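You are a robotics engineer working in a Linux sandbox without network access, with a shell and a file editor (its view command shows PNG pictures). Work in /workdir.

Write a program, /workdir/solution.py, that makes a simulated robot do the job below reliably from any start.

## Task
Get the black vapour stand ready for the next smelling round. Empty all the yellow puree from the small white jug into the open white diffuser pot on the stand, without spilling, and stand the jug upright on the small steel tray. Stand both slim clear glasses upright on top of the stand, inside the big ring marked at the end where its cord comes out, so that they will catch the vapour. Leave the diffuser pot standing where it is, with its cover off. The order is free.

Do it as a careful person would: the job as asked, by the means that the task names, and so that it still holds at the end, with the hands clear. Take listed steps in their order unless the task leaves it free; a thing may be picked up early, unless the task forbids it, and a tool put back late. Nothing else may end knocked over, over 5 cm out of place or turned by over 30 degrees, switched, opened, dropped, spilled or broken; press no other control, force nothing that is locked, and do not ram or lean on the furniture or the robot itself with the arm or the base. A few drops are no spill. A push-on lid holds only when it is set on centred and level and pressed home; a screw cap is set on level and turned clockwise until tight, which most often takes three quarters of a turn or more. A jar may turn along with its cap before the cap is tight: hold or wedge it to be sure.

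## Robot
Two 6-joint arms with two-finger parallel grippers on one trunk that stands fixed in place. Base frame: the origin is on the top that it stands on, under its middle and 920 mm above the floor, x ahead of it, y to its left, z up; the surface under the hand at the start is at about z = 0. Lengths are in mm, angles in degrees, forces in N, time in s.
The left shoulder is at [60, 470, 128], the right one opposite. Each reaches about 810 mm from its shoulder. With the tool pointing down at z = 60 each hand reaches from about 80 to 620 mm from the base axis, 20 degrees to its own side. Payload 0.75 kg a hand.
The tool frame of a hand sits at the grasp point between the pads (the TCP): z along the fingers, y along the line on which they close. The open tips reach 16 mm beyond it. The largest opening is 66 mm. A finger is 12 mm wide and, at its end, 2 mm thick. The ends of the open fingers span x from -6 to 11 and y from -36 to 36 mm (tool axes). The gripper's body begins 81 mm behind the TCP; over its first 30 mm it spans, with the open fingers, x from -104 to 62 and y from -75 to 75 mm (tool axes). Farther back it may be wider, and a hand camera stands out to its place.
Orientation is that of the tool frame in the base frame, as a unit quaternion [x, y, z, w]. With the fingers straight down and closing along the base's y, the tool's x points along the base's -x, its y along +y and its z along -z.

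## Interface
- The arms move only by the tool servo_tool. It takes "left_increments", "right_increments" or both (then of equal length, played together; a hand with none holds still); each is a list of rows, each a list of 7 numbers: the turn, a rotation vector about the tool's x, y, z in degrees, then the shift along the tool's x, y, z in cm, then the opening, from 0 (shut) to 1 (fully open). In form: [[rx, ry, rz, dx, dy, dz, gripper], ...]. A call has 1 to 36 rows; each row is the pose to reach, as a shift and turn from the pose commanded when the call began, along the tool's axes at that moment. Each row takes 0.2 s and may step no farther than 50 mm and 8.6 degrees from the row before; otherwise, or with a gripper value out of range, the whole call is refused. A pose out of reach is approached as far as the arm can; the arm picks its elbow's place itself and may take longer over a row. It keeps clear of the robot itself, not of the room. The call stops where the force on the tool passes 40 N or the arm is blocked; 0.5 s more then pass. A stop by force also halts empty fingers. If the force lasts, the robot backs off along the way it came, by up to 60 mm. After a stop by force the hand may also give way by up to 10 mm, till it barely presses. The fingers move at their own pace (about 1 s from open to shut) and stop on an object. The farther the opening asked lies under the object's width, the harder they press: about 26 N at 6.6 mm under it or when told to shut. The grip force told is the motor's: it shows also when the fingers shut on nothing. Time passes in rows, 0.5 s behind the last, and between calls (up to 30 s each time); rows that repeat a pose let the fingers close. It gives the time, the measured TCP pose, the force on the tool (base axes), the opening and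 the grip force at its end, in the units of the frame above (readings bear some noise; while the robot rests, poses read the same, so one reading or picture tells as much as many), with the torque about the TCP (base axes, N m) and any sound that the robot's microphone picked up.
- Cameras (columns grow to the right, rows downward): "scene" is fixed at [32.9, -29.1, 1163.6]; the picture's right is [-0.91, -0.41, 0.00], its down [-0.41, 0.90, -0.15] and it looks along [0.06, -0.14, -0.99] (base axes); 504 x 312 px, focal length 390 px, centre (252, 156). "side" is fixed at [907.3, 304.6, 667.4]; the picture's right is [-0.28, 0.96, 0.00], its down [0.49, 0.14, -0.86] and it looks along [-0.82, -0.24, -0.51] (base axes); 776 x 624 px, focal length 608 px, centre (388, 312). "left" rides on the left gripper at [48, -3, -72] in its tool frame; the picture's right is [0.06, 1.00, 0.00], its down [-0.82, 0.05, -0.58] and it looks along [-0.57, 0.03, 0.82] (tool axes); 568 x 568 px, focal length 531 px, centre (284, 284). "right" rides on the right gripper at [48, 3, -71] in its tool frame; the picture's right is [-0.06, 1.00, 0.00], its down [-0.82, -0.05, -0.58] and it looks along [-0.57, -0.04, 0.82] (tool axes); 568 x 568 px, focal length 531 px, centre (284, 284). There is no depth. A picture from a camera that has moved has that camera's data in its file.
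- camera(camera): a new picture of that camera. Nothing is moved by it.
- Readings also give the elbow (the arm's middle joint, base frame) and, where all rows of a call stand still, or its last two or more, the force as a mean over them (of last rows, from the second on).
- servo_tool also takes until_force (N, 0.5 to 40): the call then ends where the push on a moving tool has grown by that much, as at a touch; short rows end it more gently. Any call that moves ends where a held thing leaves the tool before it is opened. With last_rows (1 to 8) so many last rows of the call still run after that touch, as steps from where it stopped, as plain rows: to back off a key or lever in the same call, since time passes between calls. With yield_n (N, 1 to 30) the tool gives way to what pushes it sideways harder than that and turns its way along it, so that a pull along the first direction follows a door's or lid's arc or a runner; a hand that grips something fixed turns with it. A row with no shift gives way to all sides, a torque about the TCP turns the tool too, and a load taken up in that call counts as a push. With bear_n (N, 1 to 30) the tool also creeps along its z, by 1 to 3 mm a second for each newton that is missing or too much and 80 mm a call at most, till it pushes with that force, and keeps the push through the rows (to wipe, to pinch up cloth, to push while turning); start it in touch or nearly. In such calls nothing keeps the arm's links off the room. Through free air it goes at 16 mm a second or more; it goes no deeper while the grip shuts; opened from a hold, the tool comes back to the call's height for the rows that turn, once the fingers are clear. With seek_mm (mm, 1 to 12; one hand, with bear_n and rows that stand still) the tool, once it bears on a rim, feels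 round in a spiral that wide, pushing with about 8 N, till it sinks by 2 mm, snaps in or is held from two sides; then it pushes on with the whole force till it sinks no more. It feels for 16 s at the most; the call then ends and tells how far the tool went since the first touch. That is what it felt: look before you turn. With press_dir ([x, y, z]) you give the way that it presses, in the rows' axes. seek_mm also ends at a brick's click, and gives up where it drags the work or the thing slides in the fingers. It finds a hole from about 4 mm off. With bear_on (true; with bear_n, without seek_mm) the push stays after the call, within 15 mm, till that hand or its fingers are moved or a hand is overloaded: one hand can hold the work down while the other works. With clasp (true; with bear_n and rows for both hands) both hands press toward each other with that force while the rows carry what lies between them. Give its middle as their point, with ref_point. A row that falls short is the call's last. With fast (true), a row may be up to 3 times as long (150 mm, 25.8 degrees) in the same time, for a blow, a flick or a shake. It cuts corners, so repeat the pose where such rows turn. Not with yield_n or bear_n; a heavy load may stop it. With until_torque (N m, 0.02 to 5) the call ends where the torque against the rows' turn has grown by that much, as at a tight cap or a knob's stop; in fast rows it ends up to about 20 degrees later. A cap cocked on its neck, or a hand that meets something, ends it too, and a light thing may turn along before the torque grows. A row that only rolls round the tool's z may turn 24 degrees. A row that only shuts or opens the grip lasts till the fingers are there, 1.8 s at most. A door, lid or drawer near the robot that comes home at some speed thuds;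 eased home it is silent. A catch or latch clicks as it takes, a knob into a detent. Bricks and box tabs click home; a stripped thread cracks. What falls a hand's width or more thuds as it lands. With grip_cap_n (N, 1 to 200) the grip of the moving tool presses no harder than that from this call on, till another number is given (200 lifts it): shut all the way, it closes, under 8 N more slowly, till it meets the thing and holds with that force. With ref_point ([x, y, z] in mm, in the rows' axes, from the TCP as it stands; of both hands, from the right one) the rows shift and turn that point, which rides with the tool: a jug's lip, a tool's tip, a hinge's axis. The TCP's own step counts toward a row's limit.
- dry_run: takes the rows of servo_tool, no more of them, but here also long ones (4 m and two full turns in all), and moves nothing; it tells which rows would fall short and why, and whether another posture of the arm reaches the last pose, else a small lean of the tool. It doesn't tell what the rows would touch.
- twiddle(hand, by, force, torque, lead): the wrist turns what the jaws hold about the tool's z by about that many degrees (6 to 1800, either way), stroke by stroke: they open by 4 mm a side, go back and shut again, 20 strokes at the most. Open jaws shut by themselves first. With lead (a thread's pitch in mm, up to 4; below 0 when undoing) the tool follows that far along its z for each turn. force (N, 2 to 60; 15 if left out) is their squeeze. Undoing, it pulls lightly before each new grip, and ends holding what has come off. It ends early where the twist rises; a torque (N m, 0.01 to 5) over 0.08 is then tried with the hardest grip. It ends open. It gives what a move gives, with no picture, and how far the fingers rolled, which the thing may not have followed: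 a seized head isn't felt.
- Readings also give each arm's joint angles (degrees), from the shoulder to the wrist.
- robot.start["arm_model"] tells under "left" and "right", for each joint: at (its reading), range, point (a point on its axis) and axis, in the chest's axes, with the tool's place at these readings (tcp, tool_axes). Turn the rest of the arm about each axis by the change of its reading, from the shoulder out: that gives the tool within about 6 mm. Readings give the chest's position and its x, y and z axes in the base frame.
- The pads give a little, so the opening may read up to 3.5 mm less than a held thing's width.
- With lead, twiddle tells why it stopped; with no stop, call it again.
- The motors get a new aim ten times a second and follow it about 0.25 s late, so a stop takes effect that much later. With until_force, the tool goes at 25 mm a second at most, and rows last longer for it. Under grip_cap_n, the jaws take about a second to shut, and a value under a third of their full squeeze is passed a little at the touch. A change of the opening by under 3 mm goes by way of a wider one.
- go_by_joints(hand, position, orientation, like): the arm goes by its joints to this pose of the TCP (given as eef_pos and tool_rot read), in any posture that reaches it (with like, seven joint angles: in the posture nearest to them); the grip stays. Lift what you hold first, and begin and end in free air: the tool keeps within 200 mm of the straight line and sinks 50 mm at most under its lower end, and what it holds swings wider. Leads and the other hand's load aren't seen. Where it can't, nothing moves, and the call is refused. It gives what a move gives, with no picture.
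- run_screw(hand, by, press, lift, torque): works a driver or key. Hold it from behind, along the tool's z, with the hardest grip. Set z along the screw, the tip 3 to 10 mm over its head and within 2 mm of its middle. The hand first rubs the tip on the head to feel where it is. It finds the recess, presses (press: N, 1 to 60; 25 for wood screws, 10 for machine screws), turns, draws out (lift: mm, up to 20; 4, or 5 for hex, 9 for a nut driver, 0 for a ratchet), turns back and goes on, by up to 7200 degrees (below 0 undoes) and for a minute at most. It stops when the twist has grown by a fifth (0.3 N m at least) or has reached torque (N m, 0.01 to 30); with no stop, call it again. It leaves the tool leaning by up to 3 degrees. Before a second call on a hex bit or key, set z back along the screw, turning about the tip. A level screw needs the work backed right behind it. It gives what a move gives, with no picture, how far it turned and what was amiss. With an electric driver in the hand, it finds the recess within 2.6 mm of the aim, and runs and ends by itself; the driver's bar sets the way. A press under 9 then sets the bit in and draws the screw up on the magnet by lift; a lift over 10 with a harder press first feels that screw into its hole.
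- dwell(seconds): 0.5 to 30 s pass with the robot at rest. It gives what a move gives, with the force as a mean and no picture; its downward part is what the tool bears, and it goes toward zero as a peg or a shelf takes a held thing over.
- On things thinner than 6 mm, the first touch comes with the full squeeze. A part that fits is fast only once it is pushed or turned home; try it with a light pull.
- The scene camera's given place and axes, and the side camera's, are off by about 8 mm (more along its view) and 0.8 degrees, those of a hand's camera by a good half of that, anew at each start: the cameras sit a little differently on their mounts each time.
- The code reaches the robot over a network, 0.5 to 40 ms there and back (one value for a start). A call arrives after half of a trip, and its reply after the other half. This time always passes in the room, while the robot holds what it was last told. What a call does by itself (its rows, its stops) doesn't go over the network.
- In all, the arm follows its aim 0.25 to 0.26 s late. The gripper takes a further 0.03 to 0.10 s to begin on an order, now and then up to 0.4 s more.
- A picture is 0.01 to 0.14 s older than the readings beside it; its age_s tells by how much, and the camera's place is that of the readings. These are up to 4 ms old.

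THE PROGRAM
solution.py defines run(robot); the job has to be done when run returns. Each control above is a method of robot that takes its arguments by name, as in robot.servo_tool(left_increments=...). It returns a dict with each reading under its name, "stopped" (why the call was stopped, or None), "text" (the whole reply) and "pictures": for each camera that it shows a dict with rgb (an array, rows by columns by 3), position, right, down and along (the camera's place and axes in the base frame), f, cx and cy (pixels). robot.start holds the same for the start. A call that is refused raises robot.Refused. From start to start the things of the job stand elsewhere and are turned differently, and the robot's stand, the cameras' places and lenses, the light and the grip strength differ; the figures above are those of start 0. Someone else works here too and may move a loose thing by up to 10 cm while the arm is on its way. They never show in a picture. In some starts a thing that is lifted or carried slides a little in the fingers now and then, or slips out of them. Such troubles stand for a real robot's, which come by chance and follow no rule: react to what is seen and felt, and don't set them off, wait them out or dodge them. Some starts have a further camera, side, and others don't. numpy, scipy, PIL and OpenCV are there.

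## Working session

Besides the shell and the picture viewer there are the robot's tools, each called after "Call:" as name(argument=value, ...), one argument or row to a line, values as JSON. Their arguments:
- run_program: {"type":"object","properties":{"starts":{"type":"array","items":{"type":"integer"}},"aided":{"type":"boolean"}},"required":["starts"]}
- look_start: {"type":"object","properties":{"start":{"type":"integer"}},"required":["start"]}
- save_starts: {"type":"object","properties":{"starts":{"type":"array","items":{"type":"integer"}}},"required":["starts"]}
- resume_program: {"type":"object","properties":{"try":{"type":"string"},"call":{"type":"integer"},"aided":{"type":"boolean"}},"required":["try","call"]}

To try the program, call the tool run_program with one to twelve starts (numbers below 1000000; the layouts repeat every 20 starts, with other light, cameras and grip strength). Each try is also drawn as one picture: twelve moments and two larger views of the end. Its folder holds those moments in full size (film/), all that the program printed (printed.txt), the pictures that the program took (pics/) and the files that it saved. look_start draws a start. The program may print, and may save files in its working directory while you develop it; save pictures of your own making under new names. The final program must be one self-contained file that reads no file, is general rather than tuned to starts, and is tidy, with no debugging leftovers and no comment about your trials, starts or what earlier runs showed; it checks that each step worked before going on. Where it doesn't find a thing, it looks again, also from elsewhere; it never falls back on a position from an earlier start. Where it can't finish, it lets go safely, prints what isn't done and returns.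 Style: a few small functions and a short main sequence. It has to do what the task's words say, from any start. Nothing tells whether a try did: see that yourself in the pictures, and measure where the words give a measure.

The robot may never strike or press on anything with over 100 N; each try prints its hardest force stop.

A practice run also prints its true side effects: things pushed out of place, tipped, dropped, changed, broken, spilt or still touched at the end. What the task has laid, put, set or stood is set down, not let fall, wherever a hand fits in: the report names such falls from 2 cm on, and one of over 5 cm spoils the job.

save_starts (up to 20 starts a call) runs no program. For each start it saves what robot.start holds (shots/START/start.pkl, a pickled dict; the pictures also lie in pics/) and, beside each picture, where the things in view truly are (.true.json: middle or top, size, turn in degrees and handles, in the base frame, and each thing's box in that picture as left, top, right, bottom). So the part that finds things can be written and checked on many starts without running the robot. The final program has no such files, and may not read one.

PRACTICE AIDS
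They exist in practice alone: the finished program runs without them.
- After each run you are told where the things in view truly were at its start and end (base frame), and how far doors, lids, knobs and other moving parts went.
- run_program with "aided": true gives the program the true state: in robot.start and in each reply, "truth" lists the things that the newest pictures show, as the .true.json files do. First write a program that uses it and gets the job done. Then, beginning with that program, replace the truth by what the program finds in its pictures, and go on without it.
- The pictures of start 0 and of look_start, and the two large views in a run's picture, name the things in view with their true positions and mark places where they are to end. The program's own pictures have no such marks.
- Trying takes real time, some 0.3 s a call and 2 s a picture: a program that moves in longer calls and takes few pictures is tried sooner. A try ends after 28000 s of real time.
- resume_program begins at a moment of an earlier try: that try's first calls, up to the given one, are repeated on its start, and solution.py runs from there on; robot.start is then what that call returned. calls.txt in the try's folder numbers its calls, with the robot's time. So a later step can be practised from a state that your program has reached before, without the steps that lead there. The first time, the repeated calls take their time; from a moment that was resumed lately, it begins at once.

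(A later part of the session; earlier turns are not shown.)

View /workdir/v/ov.png

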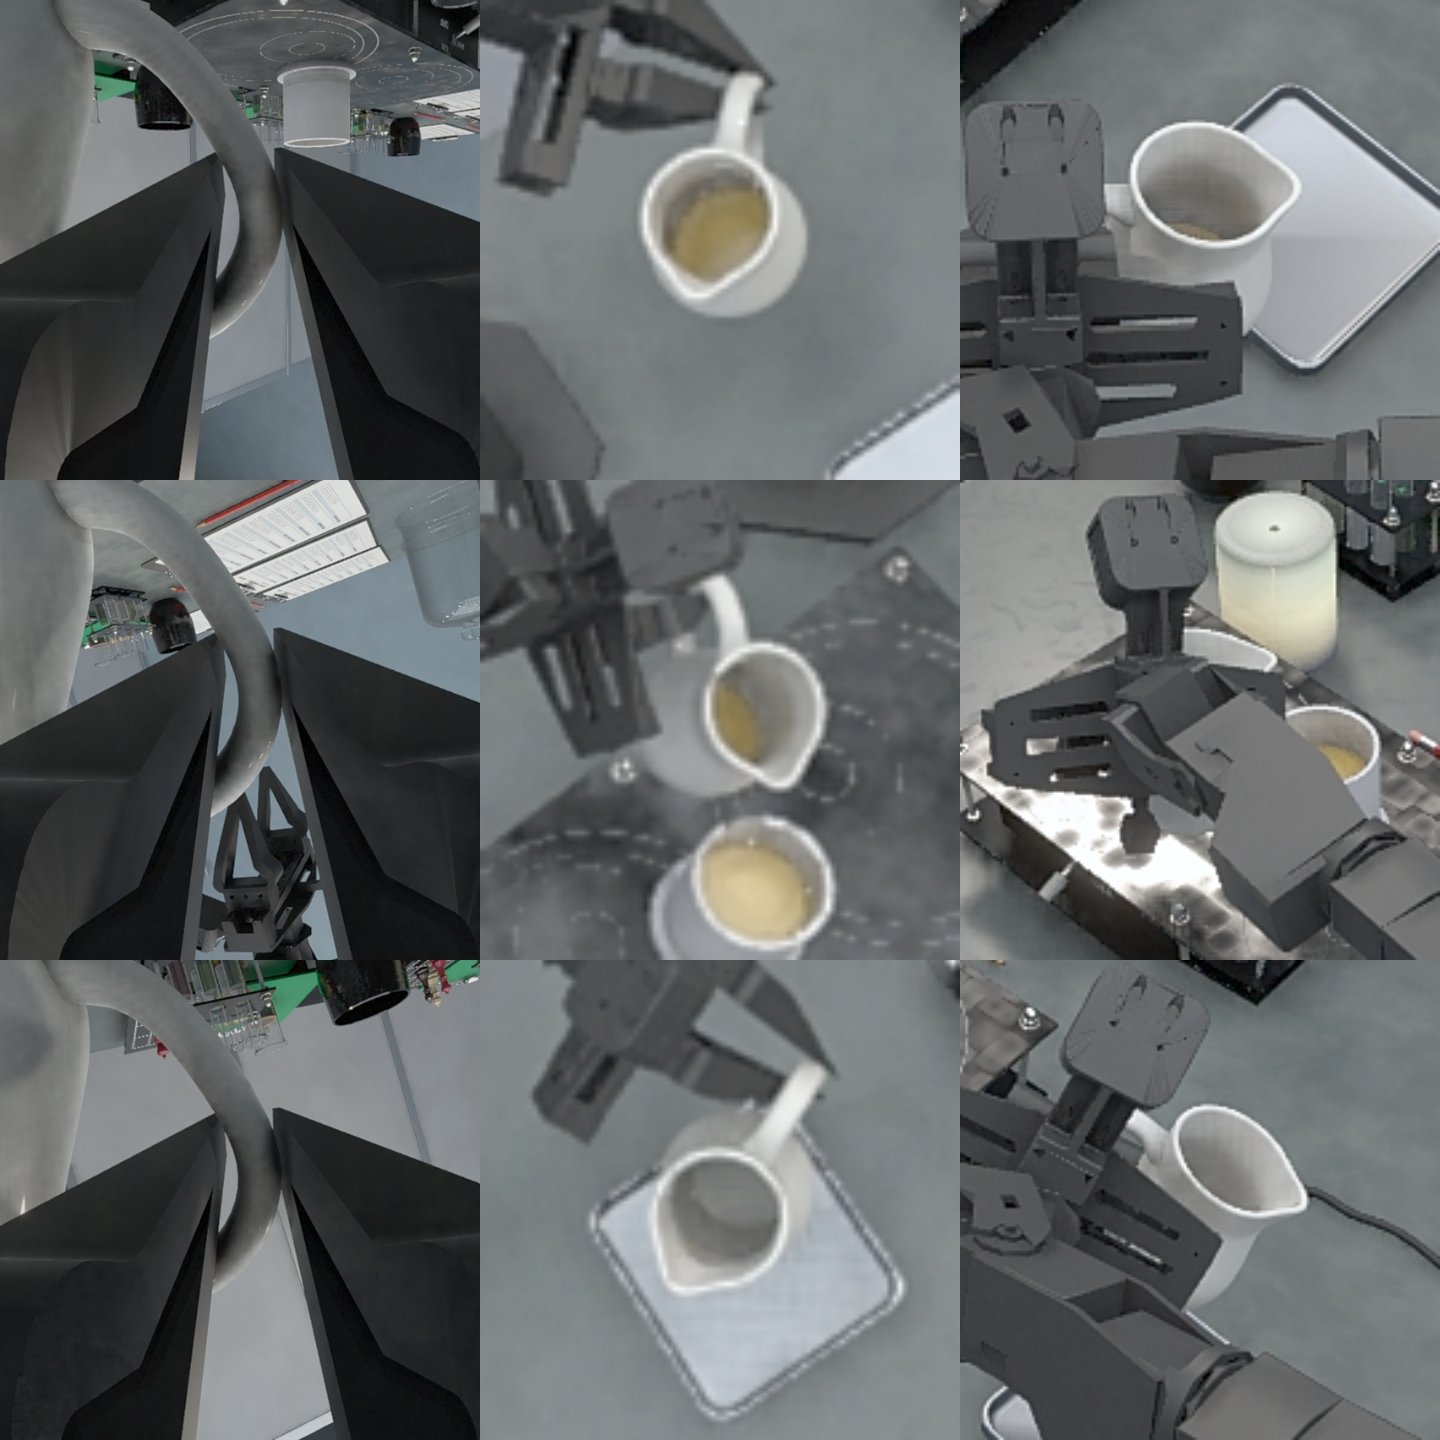

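```bash
cd /workdir && ls && cat p1_geometry.py p2_room.py
```

```text
C.pkl
V.pkl
__pycache__
build.sh
cal5.py
cal6.py
calib.py
dbg.py
dev.py
fake.py
ff.pkl
fing2.py
hfit.py
jt.py
lay.py
lg.sh
mont.py
mot.py
obs.pkl
old
ov.py
p1_geometry.py
p2_room.py
p3_vision.py
p4_arm.py
p5_job.py
pics
plan.py
prof.py
runs
shots
sol.py
solution.py
start0
t1.py
t2.py
t3.py
t4.py
t5.py
t6.py
t7.py
t8.py
t9.py
v
vis.py
"""Empty the jug into the diffuser pot, stand it on the tray, and stand both glasses in the ring at the cord's end.

Poses are 4 x 4 matrices in the base frame, in mm and degrees; a thing's frame has its origin under its middle.
"""
import cv2
import numpy as np
from numpy.linalg import inv, norm
from scipy.sparse.csgraph import dijkstra
from scipy.spatial.transform import Rotation


class Trouble(Exception):
    """A step did not go as it should."""


# ---------------------------------------------------------------- poses and kinematics

SHOULDER = {'right': np.array([60., -470, 128]), 'left': np.array([60., 470, 128])}
MIRROR = {'right': 1, 'left': -1}
UPPER_ARM, FOREARM, HAND = np.array([60., 0, 300]), 300., 199.8
LOWEST, HIGHEST = np.array([-175., -104, 19, -175, -105, -175]), np.array([175., 70, 178, 175, 126, 175])
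PARKED = np.array([0., -19, 91, 0, 109, 0])


def shift(x=0., y=0., z=0.):
    x, y, z = np.broadcast_arrays(x, y, z)
    pose = np.tile(np.eye(4), x.shape + (1, 1))
    pose[..., :3, 3] = np.stack([x, y, z], -1)
    return pose


def turn(axis, degrees):
    angle, (i, j) = np.radians(degrees), {'x': (1, 2), 'y': (2, 0), 'z': (0, 1)}[axis]
    pose = np.tile(np.eye(4), np.shape(angle) + (1, 1))
    pose[..., i, i] = pose[..., j, j] = np.cos(angle)
    pose[..., j, i], pose[..., i, j] = np.sin(angle), -np.sin(angle)
    return pose


def nudge(x):
    """The pose for a shift and a rotation vector."""
    pose = shift(*np.moveaxis(x[..., :3], -1, 0))
    pose[..., :3, :3] = Rotation.from_rotvec(x[..., 3:].reshape(-1, 3), True).as_matrix().reshape(x.shape[:-1] + (3, 3))
    return pose


def difference(a, b):
    """The nudge that leads from pose a to pose b, in the axes of a."""
    step = inv(a) @ b
    return np.concatenate([step[..., :3, 3], Rotation.from_matrix(step[..., :3, :3]).as_rotvec(True)], -1)


def line(a, b, mm=12.):
    step = difference(a, b)
    count = int(max(norm(step[:3]) / mm, norm(step[3:]) / 5)) + 1
    return a @ nudge(np.outer(np.arange(1, count + 1) / count, step))


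def aim(azimuth, pitch):
    """The tool pointing toward azimuth and down by pitch, its fingers closing level."""
    return turn('z', azimuth) @ turn('y', 90. + pitch)


def apply(pose, points):
    return points @ np.swapaxes(pose[..., :3, :3], -1, -2) + pose[..., None, :3, 3]


def apart(a, b):
    return norm(a[..., :3, 3] - b[..., :3, 3], axis=-1)


def heading(pose):
    return np.degrees(np.arctan2(pose[1, 0], pose[0, 0]))


def grid(*axes):
    return np.stack(np.meshgrid(*axes, indexing='ij'), -1).reshape(-1, len(axes)).astype(float)


def around(pose, reach, step):
    """Points in a level disc about the pose."""
    steps = np.arange(-(reach // step), reach // step + 1) * step
    points = grid(steps, steps, [0])
    return points[norm(points, axis=1) <= reach] + pose[:3, 3]


def links(hand, q):
    """The poses of the forearm and the tool."""
    q = np.moveaxis(q, -1, 0)
    waist, twist, roll = (turn('z', MIRROR[hand] * q[k]) for k in (0, 3, 5))
    forearm = shift(*SHOULDER[hand]) @ waist @ turn('y', q[1]) @ shift(*UPPER_ARM) @ turn('y', q[2])
    return forearm, forearm @ shift(z=FOREARM) @ twist @ turn('y', q[4]) @ roll @ shift(z=HAND)


def forward(hand, q):
    return links(hand, q)[1]


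def inverse(hand, tool, bend):
    """Joint angles for the tool pose, with the wrist bent to the side `bend`; nan where out of reach."""
    wrist = tool[..., :3, 3] - HAND * tool[..., :3, 2] - SHOULDER[hand]
    upper, far, kink = norm(UPPER_ARM), norm(wrist, axis=-1), np.arctan2(UPPER_ARM[0], UPPER_ARM[2])
    with np.errstate(invalid='ignore'):
        elbow = np.arccos((far ** 2 - upper ** 2 - FOREARM ** 2) / (2 * upper * FOREARM)) + kink
        lean = np.arccos((far ** 2 + upper ** 2 - FOREARM ** 2) / (2 * upper * far))
    shoulder, waist = np.arccos(wrist[..., 2] / far) - lean - kink, np.arctan2(wrist[..., 1], wrist[..., 0])
    rest = turn('y', -np.degrees(shoulder + elbow)) @ turn('z', -np.degrees(waist)) @ tool
    twist = np.arctan2(bend * rest[..., 1, 2], bend * rest[..., 0, 2])
    roll = np.arctan2(bend * rest[..., 2, 1], -bend * rest[..., 2, 0])
    wrist_bend, mirror = bend * np.arccos(rest[..., 2, 2].clip(-1, 1)), MIRROR[hand]
    return np.degrees(np.stack([mirror * waist, shoulder, elbow, mirror * twist, wrist_bend, mirror * roll], -1))


# ---------------------------------------------------------------- free space

PLATE, TRAY_FLOOR, POT_RIM, RING = 75., 4., 153., shift(107., 0., 75.)
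CLUTTER = 115.  # nothing that stands on the table is taller

# Upright rounded boxes in a thing's frame: x, y, half length, half width, rounding, height.
SOLIDS = {
    'robot': [(0, 0, 0, 0, 52, 48), (0, 0, 0, 0, 36, 110)] + [solid for y in (-470, 470) for solid in (
        (60, y, 0, 0, 68, 150), (60, y, 0, 0, 108, 22), (-70, y, 55, 40, 0, 65))],
    'stand': [(0, 0, 216, 110, 0, PLATE), (0, -112, 110, 0, 12, 45)] + [
        (x, y, 0, 0, 8, 88) for x in (-204, 12, 204) for y in (-99, 99)] + [
        (0, 1235, 2000, 1000, 0, CLUTTER), (-1450, 0, 1000, 2000, 0, CLUTTER), (1610, 0, 1000, 2000, 0, CLUTTER),
        (-200, 200, 30, 20, 50, CLUTTER)],
    'pot': [(0, 0, 0, 0, 37, 78), (0, 0, 0, 0, 42, 9)],
    'tray': [(0, 0, 58, 53, 12, 14)],
    'jug': [(0, 0, 0, 0, 39, 100), (-55, 0, 15, 0, 7, 94)],
    'glass': [(0, 0, 0, 0, 20, 98)],
}
POLE = [((0, 0, 90), (-150, 0, 570), 19), ((-110, -40, 670), (-110, 40, 670), 75)]
# Balls that fill a carried thing: x, y, z, radius.
BALLS = {'jug': np.array([(0, 0, 37, 39), (0, 0, 72, 33), (28, 0, 88, 13), (-52, 0, 55, 28)], float),
         'glass': np.array([(0, 0, 20, 20), (0, 0, 48, 19), (0, 0, 80, 18)], float)}


def kind_of(name):
    return name.split()[-1]


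def hand_balls(gap):
    balls = [(-80, 0, -108, 33), (-45, 0, -115, 20), (48, 0, -77, 16), (0, 0, -130, 36), (0, 0, -165, 38), (0, 0, -200, 38)]
    for side in (-1, 1):
        balls += [(3, side * (gap / 2 + 2), 9, 8), (2, side * (gap / 2 + 5), -10, 13)]
        for x in (-1, 1):
            balls += [(10 * x, side * (gap / 2 + 10), -33, 14), (14 * x, side * (gap / 2 + 13), -58, 17),
                      (12 * x, side * 60, -92, 25), (12 * x, side * 20, -92, 25)]
    return np.array(balls, float)


def to_rod(points, a, b, radius):
    a, ab = np.asarray(a, float)[..., None, :], np.subtract(b, a)[..., None, :]
    along = (((points - a) * ab).sum(-1) / (ab * ab).sum(-1)).clip(0, 1)
    return norm(points - a - along[..., None] * ab, axis=-1) - radius


def to_things(points, things, rods=POLE):
    """The distance of points from the given things and rods."""
    distance = np.min([to_rod(points, *rod) for rod in rods], 0)
    for name, pose in things.items():
        x, y, z = np.moveaxis(apply(inv(pose), points), -1, 0)
        for x0, y0, length, width, rounding, height in SOLIDS[kind_of(name)]:
            dx, dy = np.abs(x - x0) - length, np.abs(y - y0) - width
            side = np.hypot(dx.clip(0), dy.clip(0)) + np.minimum(np.maximum(dx, dy), 0) - rounding
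            outside = np.hypot(side.clip(0), (z - height).clip(0))
            distance = np.minimum(distance, outside + np.minimum(np.maximum(side, z - height), 0))
    return distance


def clearance(hand, q, things, rods, balls, floor=0., sag=0.):
    """The least room, in mm, that the arm has in each posture; a joint's end counts as a wall."""
    slack = 3 * (np.nan_to_num(np.minimum(q - LOWEST, HIGHEST - q).min(-1), nan=-99) - 3)
    usable = slack > 0
    forearm, tool = links(hand, q[usable])
    points = np.concatenate([apply(tool, balls[:, :3]), apply(forearm, np.outer(np.arange(5) * 60, (0, 0, 1)))], 1)
    room = np.minimum(to_things(points - (0, 0, sag), things, rods), points[..., 2] - floor) - np.r_[balls[:, 3], [35] * 5]
    front, elbow = np.flatnonzero(balls[:, 2] > -120), forearm[:, :3, 3]
    own = np.minimum(to_rod(points[:, front], SHOULDER[hand], elbow, 27),
                     to_rod(points[:, front], elbow, elbow + 230 * forearm[:, :3, 2], 17)) - balls[front, 3]
    slack[usable] = np.minimum(slack[usable], np.minimum(room.min(1), 1.5 * own.min(1)))
    return slack


def between(a, b, degrees):
    count = int(np.abs(b - a).max() / degrees) + 1
    return a + np.outer(np.arange(1, count + 1) / count, b - a)


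def route(hand, start, goal, room, margin, random):
    """Postures that lead from start to goal with room all the way, from a lazily checked road map."""
    ends, mix = np.array([start, goal]), random.random((600, 1))
    near_ends = room(ends) - 2

    def free(q):
        return room(q) > np.minimum(margin, (near_ends + np.abs(q[:, None] - ends).max(2)).min(1))

    if free(between(start, goal, 2)).all():
        return ends
    tools = forward(hand, ends)
    level = turn('z', random.normal(0, 50, 600)) @ tools[random.integers(2, size=600)]
    level[:, :3, 3] = tools[0, :3, 3] + mix * (tools[1] - tools[0])[:3, 3] + random.normal((0, 0, 80), 110, (600, 3))
    nodes = random.permutation(np.vstack([inverse(hand, level, 1), inverse(hand, level, -1),
                                          start + mix * (goal - start) + random.normal(0, 25, (600, 6))]))
    nodes = np.vstack([ends, nodes[free(nodes)][:160]])
    cost, checked = norm((nodes[:, None] - nodes) * (2, 2, 2, 1, 1, .6), axis=2) ** 1.3, set()
    for _ in range(500):
        before, path = dijkstra(cost, indices=1, return_predecessors=True)[1], [0]
        while path[-1] > 1 or path == [0]:
            path.append(before[path[-1]])
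        if path[-1] < 0:
            break
        for a, b in set(zip(path, path[1:])) - checked:
            if free(between(nodes[a], nodes[b], 2)).all():
                checked.add((a, b))
            else:
                cost[a, b] = cost[b, a] = 0
        if checked.issuperset(zip(path, path[1:])):
            return nodes[path]
    raise Trouble(f'no free way for the {hand} arm')
```

```bash
cd /workdir && cat p3_vision.py
```

```text
# ---------------------------------------------------------------- finding things in pictures

def circle(radius, z, x=0., y=0.):
    angles = np.linspace(-np.pi, np.pi, 49)
    return np.stack([x + radius * np.cos(angles), y + radius * np.sin(angles), z + 0 * angles], -1)


def sides(length, width, z, corner=0):
    """The straight sides of a rectangle with cut corners."""
    halves = [(length, corner - width, z), (length, width - corner, z)], [(length - corner, width, z), (corner - length, width, z)]
    return [np.multiply(side, (s, s, 1)) for side in halves for s in (1, -1)]


def stroke(sort, width, weight, corners, parts=1, facing=False):
    """A curve that shows on a thing, as points followed by a second point a little way on from each.

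    It is a 'bright', 'dark' or either ('line') line of that width, a 'rim' round something darker, an 'edge',
    a 'step' from dark to light, or a patch of a tint. A facing curve turns to the camera, as the outline of a round thing does.
    """
    at = np.linspace(0, len(corners) - 1, (len(corners) - 1) * parts + 1)
    points = np.stack([np.interp(at, np.arange(len(corners)), c) for c in np.transpose(corners)], -1)
    middles, along = (points[1:] + points[:-1]) / 2, np.diff(points, axis=0)
    return sort, width, weight, facing, np.float32([middles, middles + along / norm(along, axis=1, keepdims=True)])


JUG_RIM = np.interp(np.abs(np.linspace(-180, 180, 49)), (0, 10, 20, 30, 45, 90, 180), (37, 35.2, 32, 29.6, 28.8, 29, 30.1))
HANDLE = np.array([(-39.5, 0, 88), (-50, 0, 89.5), (-60.5, 0, 85.6), (-67.9, 0, 78), (-71.3, 0, 68), (-69.8, 0, 58.4),
                   (-64.2, 0, 48.1), (-56.4, 0, 38.8), (-46.5, 0, 31.7)])
ACROSS_HANDLE = np.cross(np.gradient(HANDLE, axis=0), (0, 1, 0)) / norm(np.gradient(HANDLE, axis=0), axis=1, keepdims=True)
RINGS = [(107, 0, 98.75), (107, 0, 86.1), (-104.15, -4.3, 98.75), (-104.15, -4.3, 86.1),
         (90.7, -30.9, 43.65), (90.7, -30.9, 16.3), (-79.3, -28.3, 43.65), (-79.3, -28.3, 16.3)]
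CORD = [(235, 54, 20), (260, 73, 8), (280, 100, 3), (300, 126, 3), (320, 144, 3), (350, 155, 3)]
FINGER = [(12.2, 36.4, 5), (9.1, 34.5, 16)], [(7.7, 32.9, 17), (0, 32.9, 17)], [(-1.4, 33, 16), (-10.2, 34.7, -15)]
LOOKS = {
    'pot': [stroke('bright', 3.2, 1, circle(34.2, 77.2)), stroke('yellow', 0, .3, circle(10, 55)[::8])],
    'jug': [stroke('rim', 3, 1, circle(JUG_RIM, 100)), stroke('bright', 11, .3, HANDLE[:5], 2),
            stroke('white', 0, .1, circle(27, 70)[::4])],
    'handle': [stroke('edge', 1, 1, HANDLE + side * ACROSS_HANDLE, 3) for side in (-4.5, 4.5)] + [
        stroke('bright', 9, .5, HANDLE[1:-1], 2)],
    'glass': [stroke('line', 1.3, 1, circle(16.3, 98))] + [
        stroke('line', 1.3, .3, [(0, side * 16.5, 95), (0, side * 19.5, 20)], 10, True) for side in (-1, 1)],
    'tray': [stroke('edge', 2, .25, side, 6) for side in sides(62, 57, 4, 10)] + [
        stroke('line', 2, .25, side, 6) for side in sides(69, 64, 14, 14)] + [stroke('white', 0, .4, circle(45, 4)[::4])],
    'stand': [stroke('bright', 1, r / 200, circle(r * 1.002, PLATE, x, y)) for x, y, r in RINGS] + [
        stroke('edge', 2, .2, side, 10) for side in sides(215.5, 109, PLATE)] + [stroke('dark', 6, .5, CORD, 2)],
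    'fingers': [stroke('step', .5, 1, np.multiply(edge, (1, side, 1))[::side], 8) for side in (-1, 1) for edge in FINGER],
}
FAINT = {'pot': .15, 'jug': .12, 'handle': .1, 'glass': .06, 'tray': .15, 'stand': .08, 'fingers': .3}  # contrast that counts half
STEP = {'pot': 5, 'jug': 6, 'glass': 3, 'tray': 9, 'stand': 8}  # of the search, in mm
TURN = {'pot': 0, 'jug': 15, 'glass': 0, 'tray': 10, 'stand': 4}  # and in degrees


def contrast(sort, before, here, after):
    if sort in ('step', 'edge'):
        return (after - before).clip(0) if sort == 'step' else np.abs(after - before)
    if sort == 'rim':
        return (here - np.maximum(before, after - .25)).clip(0)
    bright, dark = (here - np.maximum(before, after)).clip(0), (np.minimum(before, after) - here).clip(0)
    return bright * (sort != 'dark') + dark * (sort != 'bright')


class View:
    """One picture, with the pose of its camera."""

    def __init__(self, picture, camera, motors=None):
        self.camera, self.motors, self.rgb = camera, motors, picture['rgb']
        self.pose = self.told = np.vstack([np.transpose([picture[k] for k in ('right', 'down', 'along', 'position')]), (0, 0, 0, 1)])
        self.f, self.centre = picture['f'], np.float32([picture['cx'] - .5, picture['cy'] - .5])
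        rgb = np.float32(self.rgb)
        self.light, self.maps = np.log(rgb.mean(2) + 12), {}
        self.tints = {'yellow': (4 * (rgb[..., :2].min(2) - rgb[..., 2]) / (rgb.mean(2) + 20) - .4).clip(0, 1),
                      'white': (2 * (self.light - np.median(self.light))).clip(0, 1)}

    def corrected(self, errors):
        """The camera's true pose, given six joint offsets and six errors of its mount."""
        pose = self.told @ nudge(errors[..., 6:])
        if self.motors is None:
            return pose
        return forward(self.camera, self.motors + errors[..., :6]) @ inv(forward(self.camera, self.motors)) @ pose

    def pixels(self, relative, points):
        points = apply(np.float32(relative), points)
        return self.f * points[..., :2] / np.maximum(points[..., 2:], 1) + self.centre

    def trace(self, relative, facing, points):
        """Where a stroke's points lie in the picture, and the angles of its normals."""
        if facing:
            eye = -np.einsum('...ji,...j->...i', relative[..., :3, :3], relative[..., :3, 3])
            relative = relative @ turn('z', np.degrees(np.arctan2(eye[..., 1], eye[..., 0])))
        at, ahead = self.pixels(relative, points[0]), self.pixels(relative, points[1])
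        return at, np.arctan2(ahead[..., 0] - at[..., 0], at[..., 1] - ahead[..., 1])

    def scale(self, kind, relative):
        """Pixels to the mm on the thing."""
        return self.f / max(60., np.median(apply(relative, LOOKS[kind][0][4][0].mean(0, keepdims=True))[..., 2]))

    def blurred(self, width):
        """The spacing of samples across a line that many pixels wide, and the picture blurred to suit."""
        half = 1.5 ** max(1, round(np.log(.75 * width + .7) / np.log(1.5)))
        if half not in self.maps:
            self.maps[half] = cv2.GaussianBlur(self.light, (0, 0), .35 * half)
        return half, self.maps[half]

    def evidence(self, sort, width, faint, slack):
        """For each direction of the normal, a map of how well that sort of curve shows within `slack` pixels."""
        half, here = self.blurred(width)
        key = sort, half, faint
        if key not in self.maps:
            if sort in self.tints:
                maps = [self.tints[sort]]
            else:
                taps = [cv2.warpAffine(here, np.float32([[1, 0, half * np.cos(a)], [0, 1, half * np.sin(a)]]), here.shape[::-1],
                                       borderMode=cv2.BORDER_REPLICATE) for a in np.arange(16) * np.pi / 8]
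                raw = [contrast(sort, taps[k], here, taps[k - 8]) for k in range(16 if sort in ('step', 'rim') else 8)]
                excess = (raw[k] - np.maximum(raw[k - 4], raw[(k + 4) % len(raw)]) for k in range(len(raw)))
                maps = (m / (np.abs(m) + faint) for m in excess)
            self.maps[key] = [cv2.convertScaleAbs(m, alpha=127, beta=127) for m in maps]
        if (key, slack) not in self.maps:
            disc = cv2.getStructuringElement(cv2.MORPH_ELLIPSE, (1 if sort in self.tints else 2 * slack + 1,) * 2)
            self.maps[key, slack] = maps = np.stack([cv2.dilate(m, disc) for m in self.maps[key]])
            maps[:, [0, -1]] = maps[:, :, [0, -1]] = 127
        return self.maps[key, slack]

    def score(self, kind, poses, tolerance):
        """How well the thing shows in each pose: about 0 for chance, 1 at best."""
        relative, total = inv(self.pose) @ poses, 0
        scale = self.scale(kind, relative[::50])
        for sort, width, weight, facing, points in LOOKS[kind]:
            maps = self.evidence(sort, width * scale, FAINT[kind], round(tolerance * scale))
            at, normal = self.trace(relative, facing, points[:, ::3] if tolerance > 3 and points.shape[1] > 40 else points)
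            u, v = ((at[..., k] + .5).clip(0, maps.shape[2 - k] - 1).astype(int) for k in (0, 1))
            total = total + weight * maps[np.rint(normal * 8 / np.pi).astype(int) % len(maps), v, u].mean(-1)
        return total / 127 / sum(look[2] for look in LOOKS[kind]) - 1

    def match(self, kind, relative, reach):
        """For each stroke, the lines in the picture on which its points should lie, and their weights."""
        steps = np.arange(-reach, reach + .1, .25)
        for sort, width, _, facing, points in LOOKS[kind]:
            if sort not in self.tints:
                half, picture = self.blurred(width * self.scale(kind, relative))
                at, angle = self.trace(relative, facing, points)
                normal = np.stack([np.cos(angle), np.sin(angle)], -1)
                taps = [cv2.remap(picture, np.float32(at[:, None] + normal[:, None] * (steps + d)[:, None]), None,
                                  cv2.INTER_LINEAR, borderValue=np.nan) for d in (-half, 0, half)]
                profile = np.nan_to_num(contrast(sort, *taps))
                peak = (profile * (1 - .5 * (steps / reach) ** 2)).argmax(1)
                top = profile[np.arange(len(at)), peak]
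                crest = (profile - .6 * top[:, None]).clip(0) * (np.abs(steps - steps[peak, None]) <= half) + 1e-9
                offset = crest @ steps / crest.sum(1)
                weight = (top / (top + FAINT[kind])) ** 2 * (np.abs(offset) < reach - .3)
                yield facing, points, normal, (at * normal).sum(1) + offset, weight


def fit(sights, relatives, spread, reaches, seen_at=None, start=0.):
    """The parameters, of about the given spread, that lay things onto their pictures.

    Sights are pairs of a view and a kind; relatives gives the things' poses in those cameras for rows of parameters.
    """
    x, probe = start / np.maximum(spread, 1e-9), .05 * np.vstack([0 * spread, np.eye(len(spread))])
    for reach in reaches:
        poses, seen_at = seen_at or [pose[0] for pose in relatives(x[None] * spread)], None
        matches = [list(view.match(kind, pose, reach)) for (view, kind), pose in zip(sights, poses)]
        sureness = np.hstack([m[4] for found in matches for m in found])
        for _ in range(4):
            errors = np.hstack([(view.trace(pose, facing, points)[0] * normal).sum(-1) - target
                                for (view, _), pose, found in zip(sights, relatives((x + probe) * spread), matches)
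                                for facing, points, normal, target, _ in found])
            typical = max(reach / 4, np.median(np.abs(errors[0])[sureness >= min(.1, sureness.max())]))
            slope, weights = (errors[1:] - errors[0]) / .05, sureness / (1 + (errors[0] / typical) ** 2)
            x -= np.linalg.solve((slope * weights) @ slope.T + np.eye(len(x)), (slope * weights) @ errors[0] + x)
    return x * spread


def scores(views, kind, poses, tolerance=0.):
    chunks = np.array_split(poses, len(poses) // 2000 + 1)
    return np.mean([np.concatenate([view.score(kind, chunk, tolerance) for chunk in chunks]) for view in views], 0)


def refine(views, kind, pose, reach, pivot=np.eye(4)):
    """The score and pose of the best match within `reach`: mm along and degrees about the thing's axes at the pivot."""
    def moved(x):
        return pose @ pivot @ nudge(x) @ inv(pivot)

    counts = np.minimum(np.ceil(np.divide(reach, 1.5)), (8, 8, 8, 6, 6, 4)).astype(int)
    poses = moved(grid(*(np.linspace(-r, r, 2 * n + 1) for r, n in zip(reach, counts))))
    pose = poses[scores(views, kind, poses, max(.8, max(reach[:2]) / 11)).argmax()]
    pixels = max(2., 1.5 * max(view.scale(kind, inv(view.pose) @ pose) for view in views))
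    pose = moved(fit([(view, kind) for view in views], lambda x: [inv(view.pose) @ moved(x) for view in views],
                     np.minimum(reach, (5., 5, 10, 5, 5, 5)), (1.5 * pixels, pixels)))
    return scores(views, kind, pose[None])[0], pose


def search(views, kind, spots, count=4, rise=0., yaw=None):
    """The best few (score, pose) of a thing that stands at one of the spots."""
    step, swing = STEP[kind], TURN[kind]
    yaws = np.arange(0, 180 if kind == 'tray' else 360, swing or 360) if yaw is None else [yaw]
    rough = np.array([scores(views, kind, shift(*spots.T) @ turn('z', yaw), .6 * step) for yaw in yaws])
    promise, found = rough.max(0), []
    for _ in range(count):
        k = promise.argmax()
        promise[norm(spots - spots[k], axis=1) < 4 * step] = -1
        found.append(refine(views, kind, shift(*spots[k]) @ turn('z', yaws[rough[:, k].argmax()]), (step, step, rise, 0, 0, swing)))
    return sorted(found, key=lambda match: -match[0])


def calibrate(views, marks, things):
    """The poses of the things and each camera's errors, from views of the fingers, the stand and each view's marks."""
    cameras = sorted({view.camera for view in views})
    hand_spread, fixed_spread = [2, 2, 2, 4, 4, 4, 3, 3, 6, .3, .3, .3], [0] * 6 + [6, 6, 12, .6, .6, .6]
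    spread = np.concatenate([[20, 20, 0, 0, 0, 5]] * len(things) + [hand_spread if c in SHOULDER else fixed_spread for c in cameras])
    sights, seen_at = [], []

    def unpack(x):
        moves, errors = np.split(x[..., :6 * len(things)], len(things), -1), np.split(x[..., 6 * len(things):], len(cameras), -1)
        return {name: things[name] @ nudge(move) for name, move in zip(things, moves)}, dict(zip(cameras, errors))

    def relatives(x):
        poses, errors = unpack(x)
        return [inv(view.told @ nudge(errors[view.camera][..., 6:])) @ forward(view.camera, view.motors) if kind == 'fingers'
                else inv(view.corrected(errors[view.camera])) @ poses[kind] for view, kind in sights]

    def note(view, kind, least, score, pose):
        if score > least:
            sights.append((view, kind))
            seen_at.append(inv(view.pose) @ pose)

    for view, names in zip(views, marks):
        view.pose, heights = view.told, (0,) if view.motors is None else (-30, -15, 0, 15, 30)
        for name in names:
            spots = np.vstack([around(shift(z=z) @ things[name], 100, STEP[name]) for z in heights])
            note(view, name, .36, *search([view], name, spots, 3, max(heights) / 3, heading(things[name]))[0])
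        if view.motors is not None:
            note(view, 'fingers', .4, *refine([view], 'fingers', forward(view.camera, view.motors), (12, 12, 14, 0, 0, 0)))
        view.maps.clear()
    marked, x = [sight for sight in sights if sight[1] != 'fingers'], fit(sights, relatives, spread, (6, 4), seen_at)
    (poses, errors), seen_at = unpack(x), relatives(x)
    for view in views:
        view.pose = view.corrected(errors[view.camera])
        note(view, 'stand', .12, *refine([view], 'stand', poses['stand'], (20, 20, 0, 0, 0, 3)))
        view.maps.clear()
    poses, errors = unpack(fit(sights, relatives, spread, (8, 6, 4, 2), seen_at, x))
    for view in views:
        view.pose = view.corrected(errors[view.camera])
    agreeing = [view.camera for view, kind in marked if view.score(kind, poses[kind][None], 0) > .3]
    if len(agreeing) < len(marked) - 1 or min(map(agreeing.count, SHOULDER)) < 3:
        raise Trouble('the pictures of the pot and the jug do not agree')
    return poses, errors
```

```bash
cd /workdir && cat p4_arm.py
```

```text
# ---------------------------------------------------------------- moving the arms

STRETCHED = 30.  # the elbow's angle at which the soft arm is of no more use for fine work


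class Cell:
    """The robot, and what is known of the things about it."""

    def __init__(self, robot):
        self.robot, self.reading, self.random = robot, robot.start, np.random.default_rng(0)
        self.fixed = [camera for camera in ('scene', 'side') if camera in robot.start['pictures']]
        self.errors = {camera: np.zeros(12) for camera in (*self.fixed, *SHOULDER)}
        self.things, self.margin, self.overview = {'robot': np.eye(4)}, 50, None
        self.arms = [Arm(self, hand) for hand in SHOULDER]

    def call(self, control, **arguments):
        try:
            self.reading = getattr(self.robot, control)(**arguments)
        except self.robot.Refused as refusal:
            raise Trouble(f'{control} was refused: {refusal}') from None
        return self.reading['stopped']

    def view(self, camera, motors=None):
        view = View(self.robot.camera(camera=camera)['pictures'][camera], camera, motors)
        view.pose = view.corrected(self.errors[camera])
        return view

    def without(self, *names):
        return {name: pose for name, pose in self.things.items() if name not in names}


class Arm:
    """One arm. Its poses and joint angles are true ones: the joint offsets are taken off when it is commanded."""

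    def __init__(self, cell, hand):
        self.cell, self.hand = cell, hand
        self.opening, self.held, self.grip, self.errand = 1., None, None, None
        self.command, self.bias = self.told(), np.zeros(6)

    def read(self, what):
        return self.cell.reading[f'{self.hand}_{what}']

    def motors(self):
        return np.delete(self.read('joint angles'), 2)

    def offsets(self):
        return self.cell.errors[self.hand][:6]

    def joints(self):
        return self.motors() + self.offsets()

    def told(self):
        return nudge(np.r_[self.read('eef_pos'), Rotation.from_quat(self.read('tool_rot')).as_rotvec(True)])

    def pose(self):
        return forward(self.hand, self.joints()) @ inv(forward(self.hand, self.motors())) @ self.told()

    def view(self):
        return self.cell.view(self.hand, self.motors())

    def other(self):
        return next(arm for arm in self.cell.arms if arm is not self)

    def room(self, q, gap=66., load=None, grip=None, without=(), other=PARKED, **margins):
        """The clearance in postures q, carrying the thing `load` by `grip`, with the other arm in posture `other`."""
        balls = hand_balls(gap)
        if load:
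            filling = BALLS[kind_of(load)]
            balls = np.vstack([balls, np.c_[apply(inv(grip), filling[:, :3]), filling[:, 3]]])
        forearm, tool = links(self.other().hand, other)
        wrist, palm = apply(tool, np.array([(0, 0, -HAND), (0, 0, -80)]))
        rods = POLE + [(SHOULDER[self.other().hand], forearm[:3, 3], 50), (forearm[:3, 3], wrist, 45), (wrist, palm, 110)]
        return clearance(self.hand, q, self.cell.without(load, *without), rods, balls, **margins)

    def postures(self, paths, **room):
        """Joint angles along tool paths for both bends of the wrist, and the least room on each path."""
        q = np.stack([inverse(self.hand, paths, bend) for bend in (1, -1)])
        jerk = np.abs(np.diff(q, axis=-2)).max((-1, -2), initial=0)
        steady = (jerk < 45) & (np.abs(q[..., 4]).min(-1) > 14) & ((q > LOWEST) & (q < HIGHEST)).all((-1, -2))
        least = np.full(steady.shape, -99.)
        least[steady] = np.minimum(self.room(q[steady], **room), q[steady][..., 2] - STRETCHED).min(-1)
        return q, least

    def way_to(self, goal, start, load=None, grip=None):
        def room(q):
            free = self.room(q, 66 * self.opening, load, grip, other=self.other().joints(), floor=CLUTTER, sag=12)
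            if load:
                upright = (forward(self.hand, q) @ inv(grip))[..., 2, 2] > np.cos(np.radians(30))
                free = np.where(upright, free, -99)
            return free
        return route(self.hand, start, goal, room, self.cell.margin, self.cell.random)

    def travel(self, goal):
        """Go to a posture above everything that stands on the table, the other arm having made way."""
        if np.abs(goal - PARKED).max() > 0 and np.abs(self.other().joints() - PARKED).max() > 12:
            self.other().travel(PARKED)
        path = self.way_to(goal, self.joints(), self.held, self.grip)
        for q in np.vstack([between(a, b, 40) for a, b in zip(path, path[1:])]) - self.offsets():
            self.command, self.bias = forward(self.hand, q), np.zeros(6)
            self.watch(self.cell.call('go_by_joints', hand=self.hand, position=self.command[:3, 3].tolist(),
                                      orientation=Rotation.from_matrix(self.command[:3, :3]).as_quat().tolist(),
                                      like=np.insert(q, 2, 0).tolist()))

    def watch(self, stopped):
        if stopped:
            self.command, self.bias = self.told(), np.zeros(6)
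            raise Trouble(f'the {self.hand} arm was stopped: {stopped}')

    def rows(self, commands, **options):
        for start in range(0, len(commands), 36):
            steps = difference(self.command, commands[start:start + 36])
            rows = np.c_[steps[:, 3:], steps[:, :3] / 10, np.full(len(steps), self.opening)]
            stopped = self.cell.call('servo_tool', **{f'{self.hand}_increments': rows.tolist()}, **options)
            self.command = commands[start:start + 36][-1]
            self.watch(stopped)

    def commands(self, poses):
        """What to command so that the soft arm gets to these poses."""
        commands = forward(self.hand, inverse(self.hand, poses, np.sign(self.joints()[4])) - self.offsets())
        if np.isnan(commands).any():
            raise Trouble(f'a place is out of the {self.hand} arm\'s reach')
        commands[..., :3, 3] += self.bias[:3]
        commands[..., :3, :3] = nudge(self.bias)[:3, :3] @ commands[..., :3, :3]
        return commands

    def follow(self, poses):
        commands = self.commands(poses)
        self.rows(np.vstack([line(self.command, commands[0]), commands[1:]]))

    def slide(self, pose, mm=15.):
        self.rows(line(self.command, self.commands(pose), mm))

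    def error(self, pose):
        """The shift and the turn, in base axes, from the tool to the pose."""
        return difference(self.pose(), pose).reshape(2, 3) @ self.pose()[:3, :3].T

    def settle(self, pose, within=1.5):
        """Lean the command against sag and friction till the tool is at the pose."""
        for _ in range(5):
            error = self.error(pose)
            if norm(error, axis=1).max() < within:
                return
            if error[0, 2] < -3 and self.read('wrist_force')[2] > 17:
                raise Trouble(f'the {self.hand} hand has met something')
            self.bias = self.bias + .7 * error.ravel().clip(-15, 15)
            self.slide(pose)

    def jaws(self, opening):
        self.opening = opening
        self.rows(np.stack([self.command] * 3))
```

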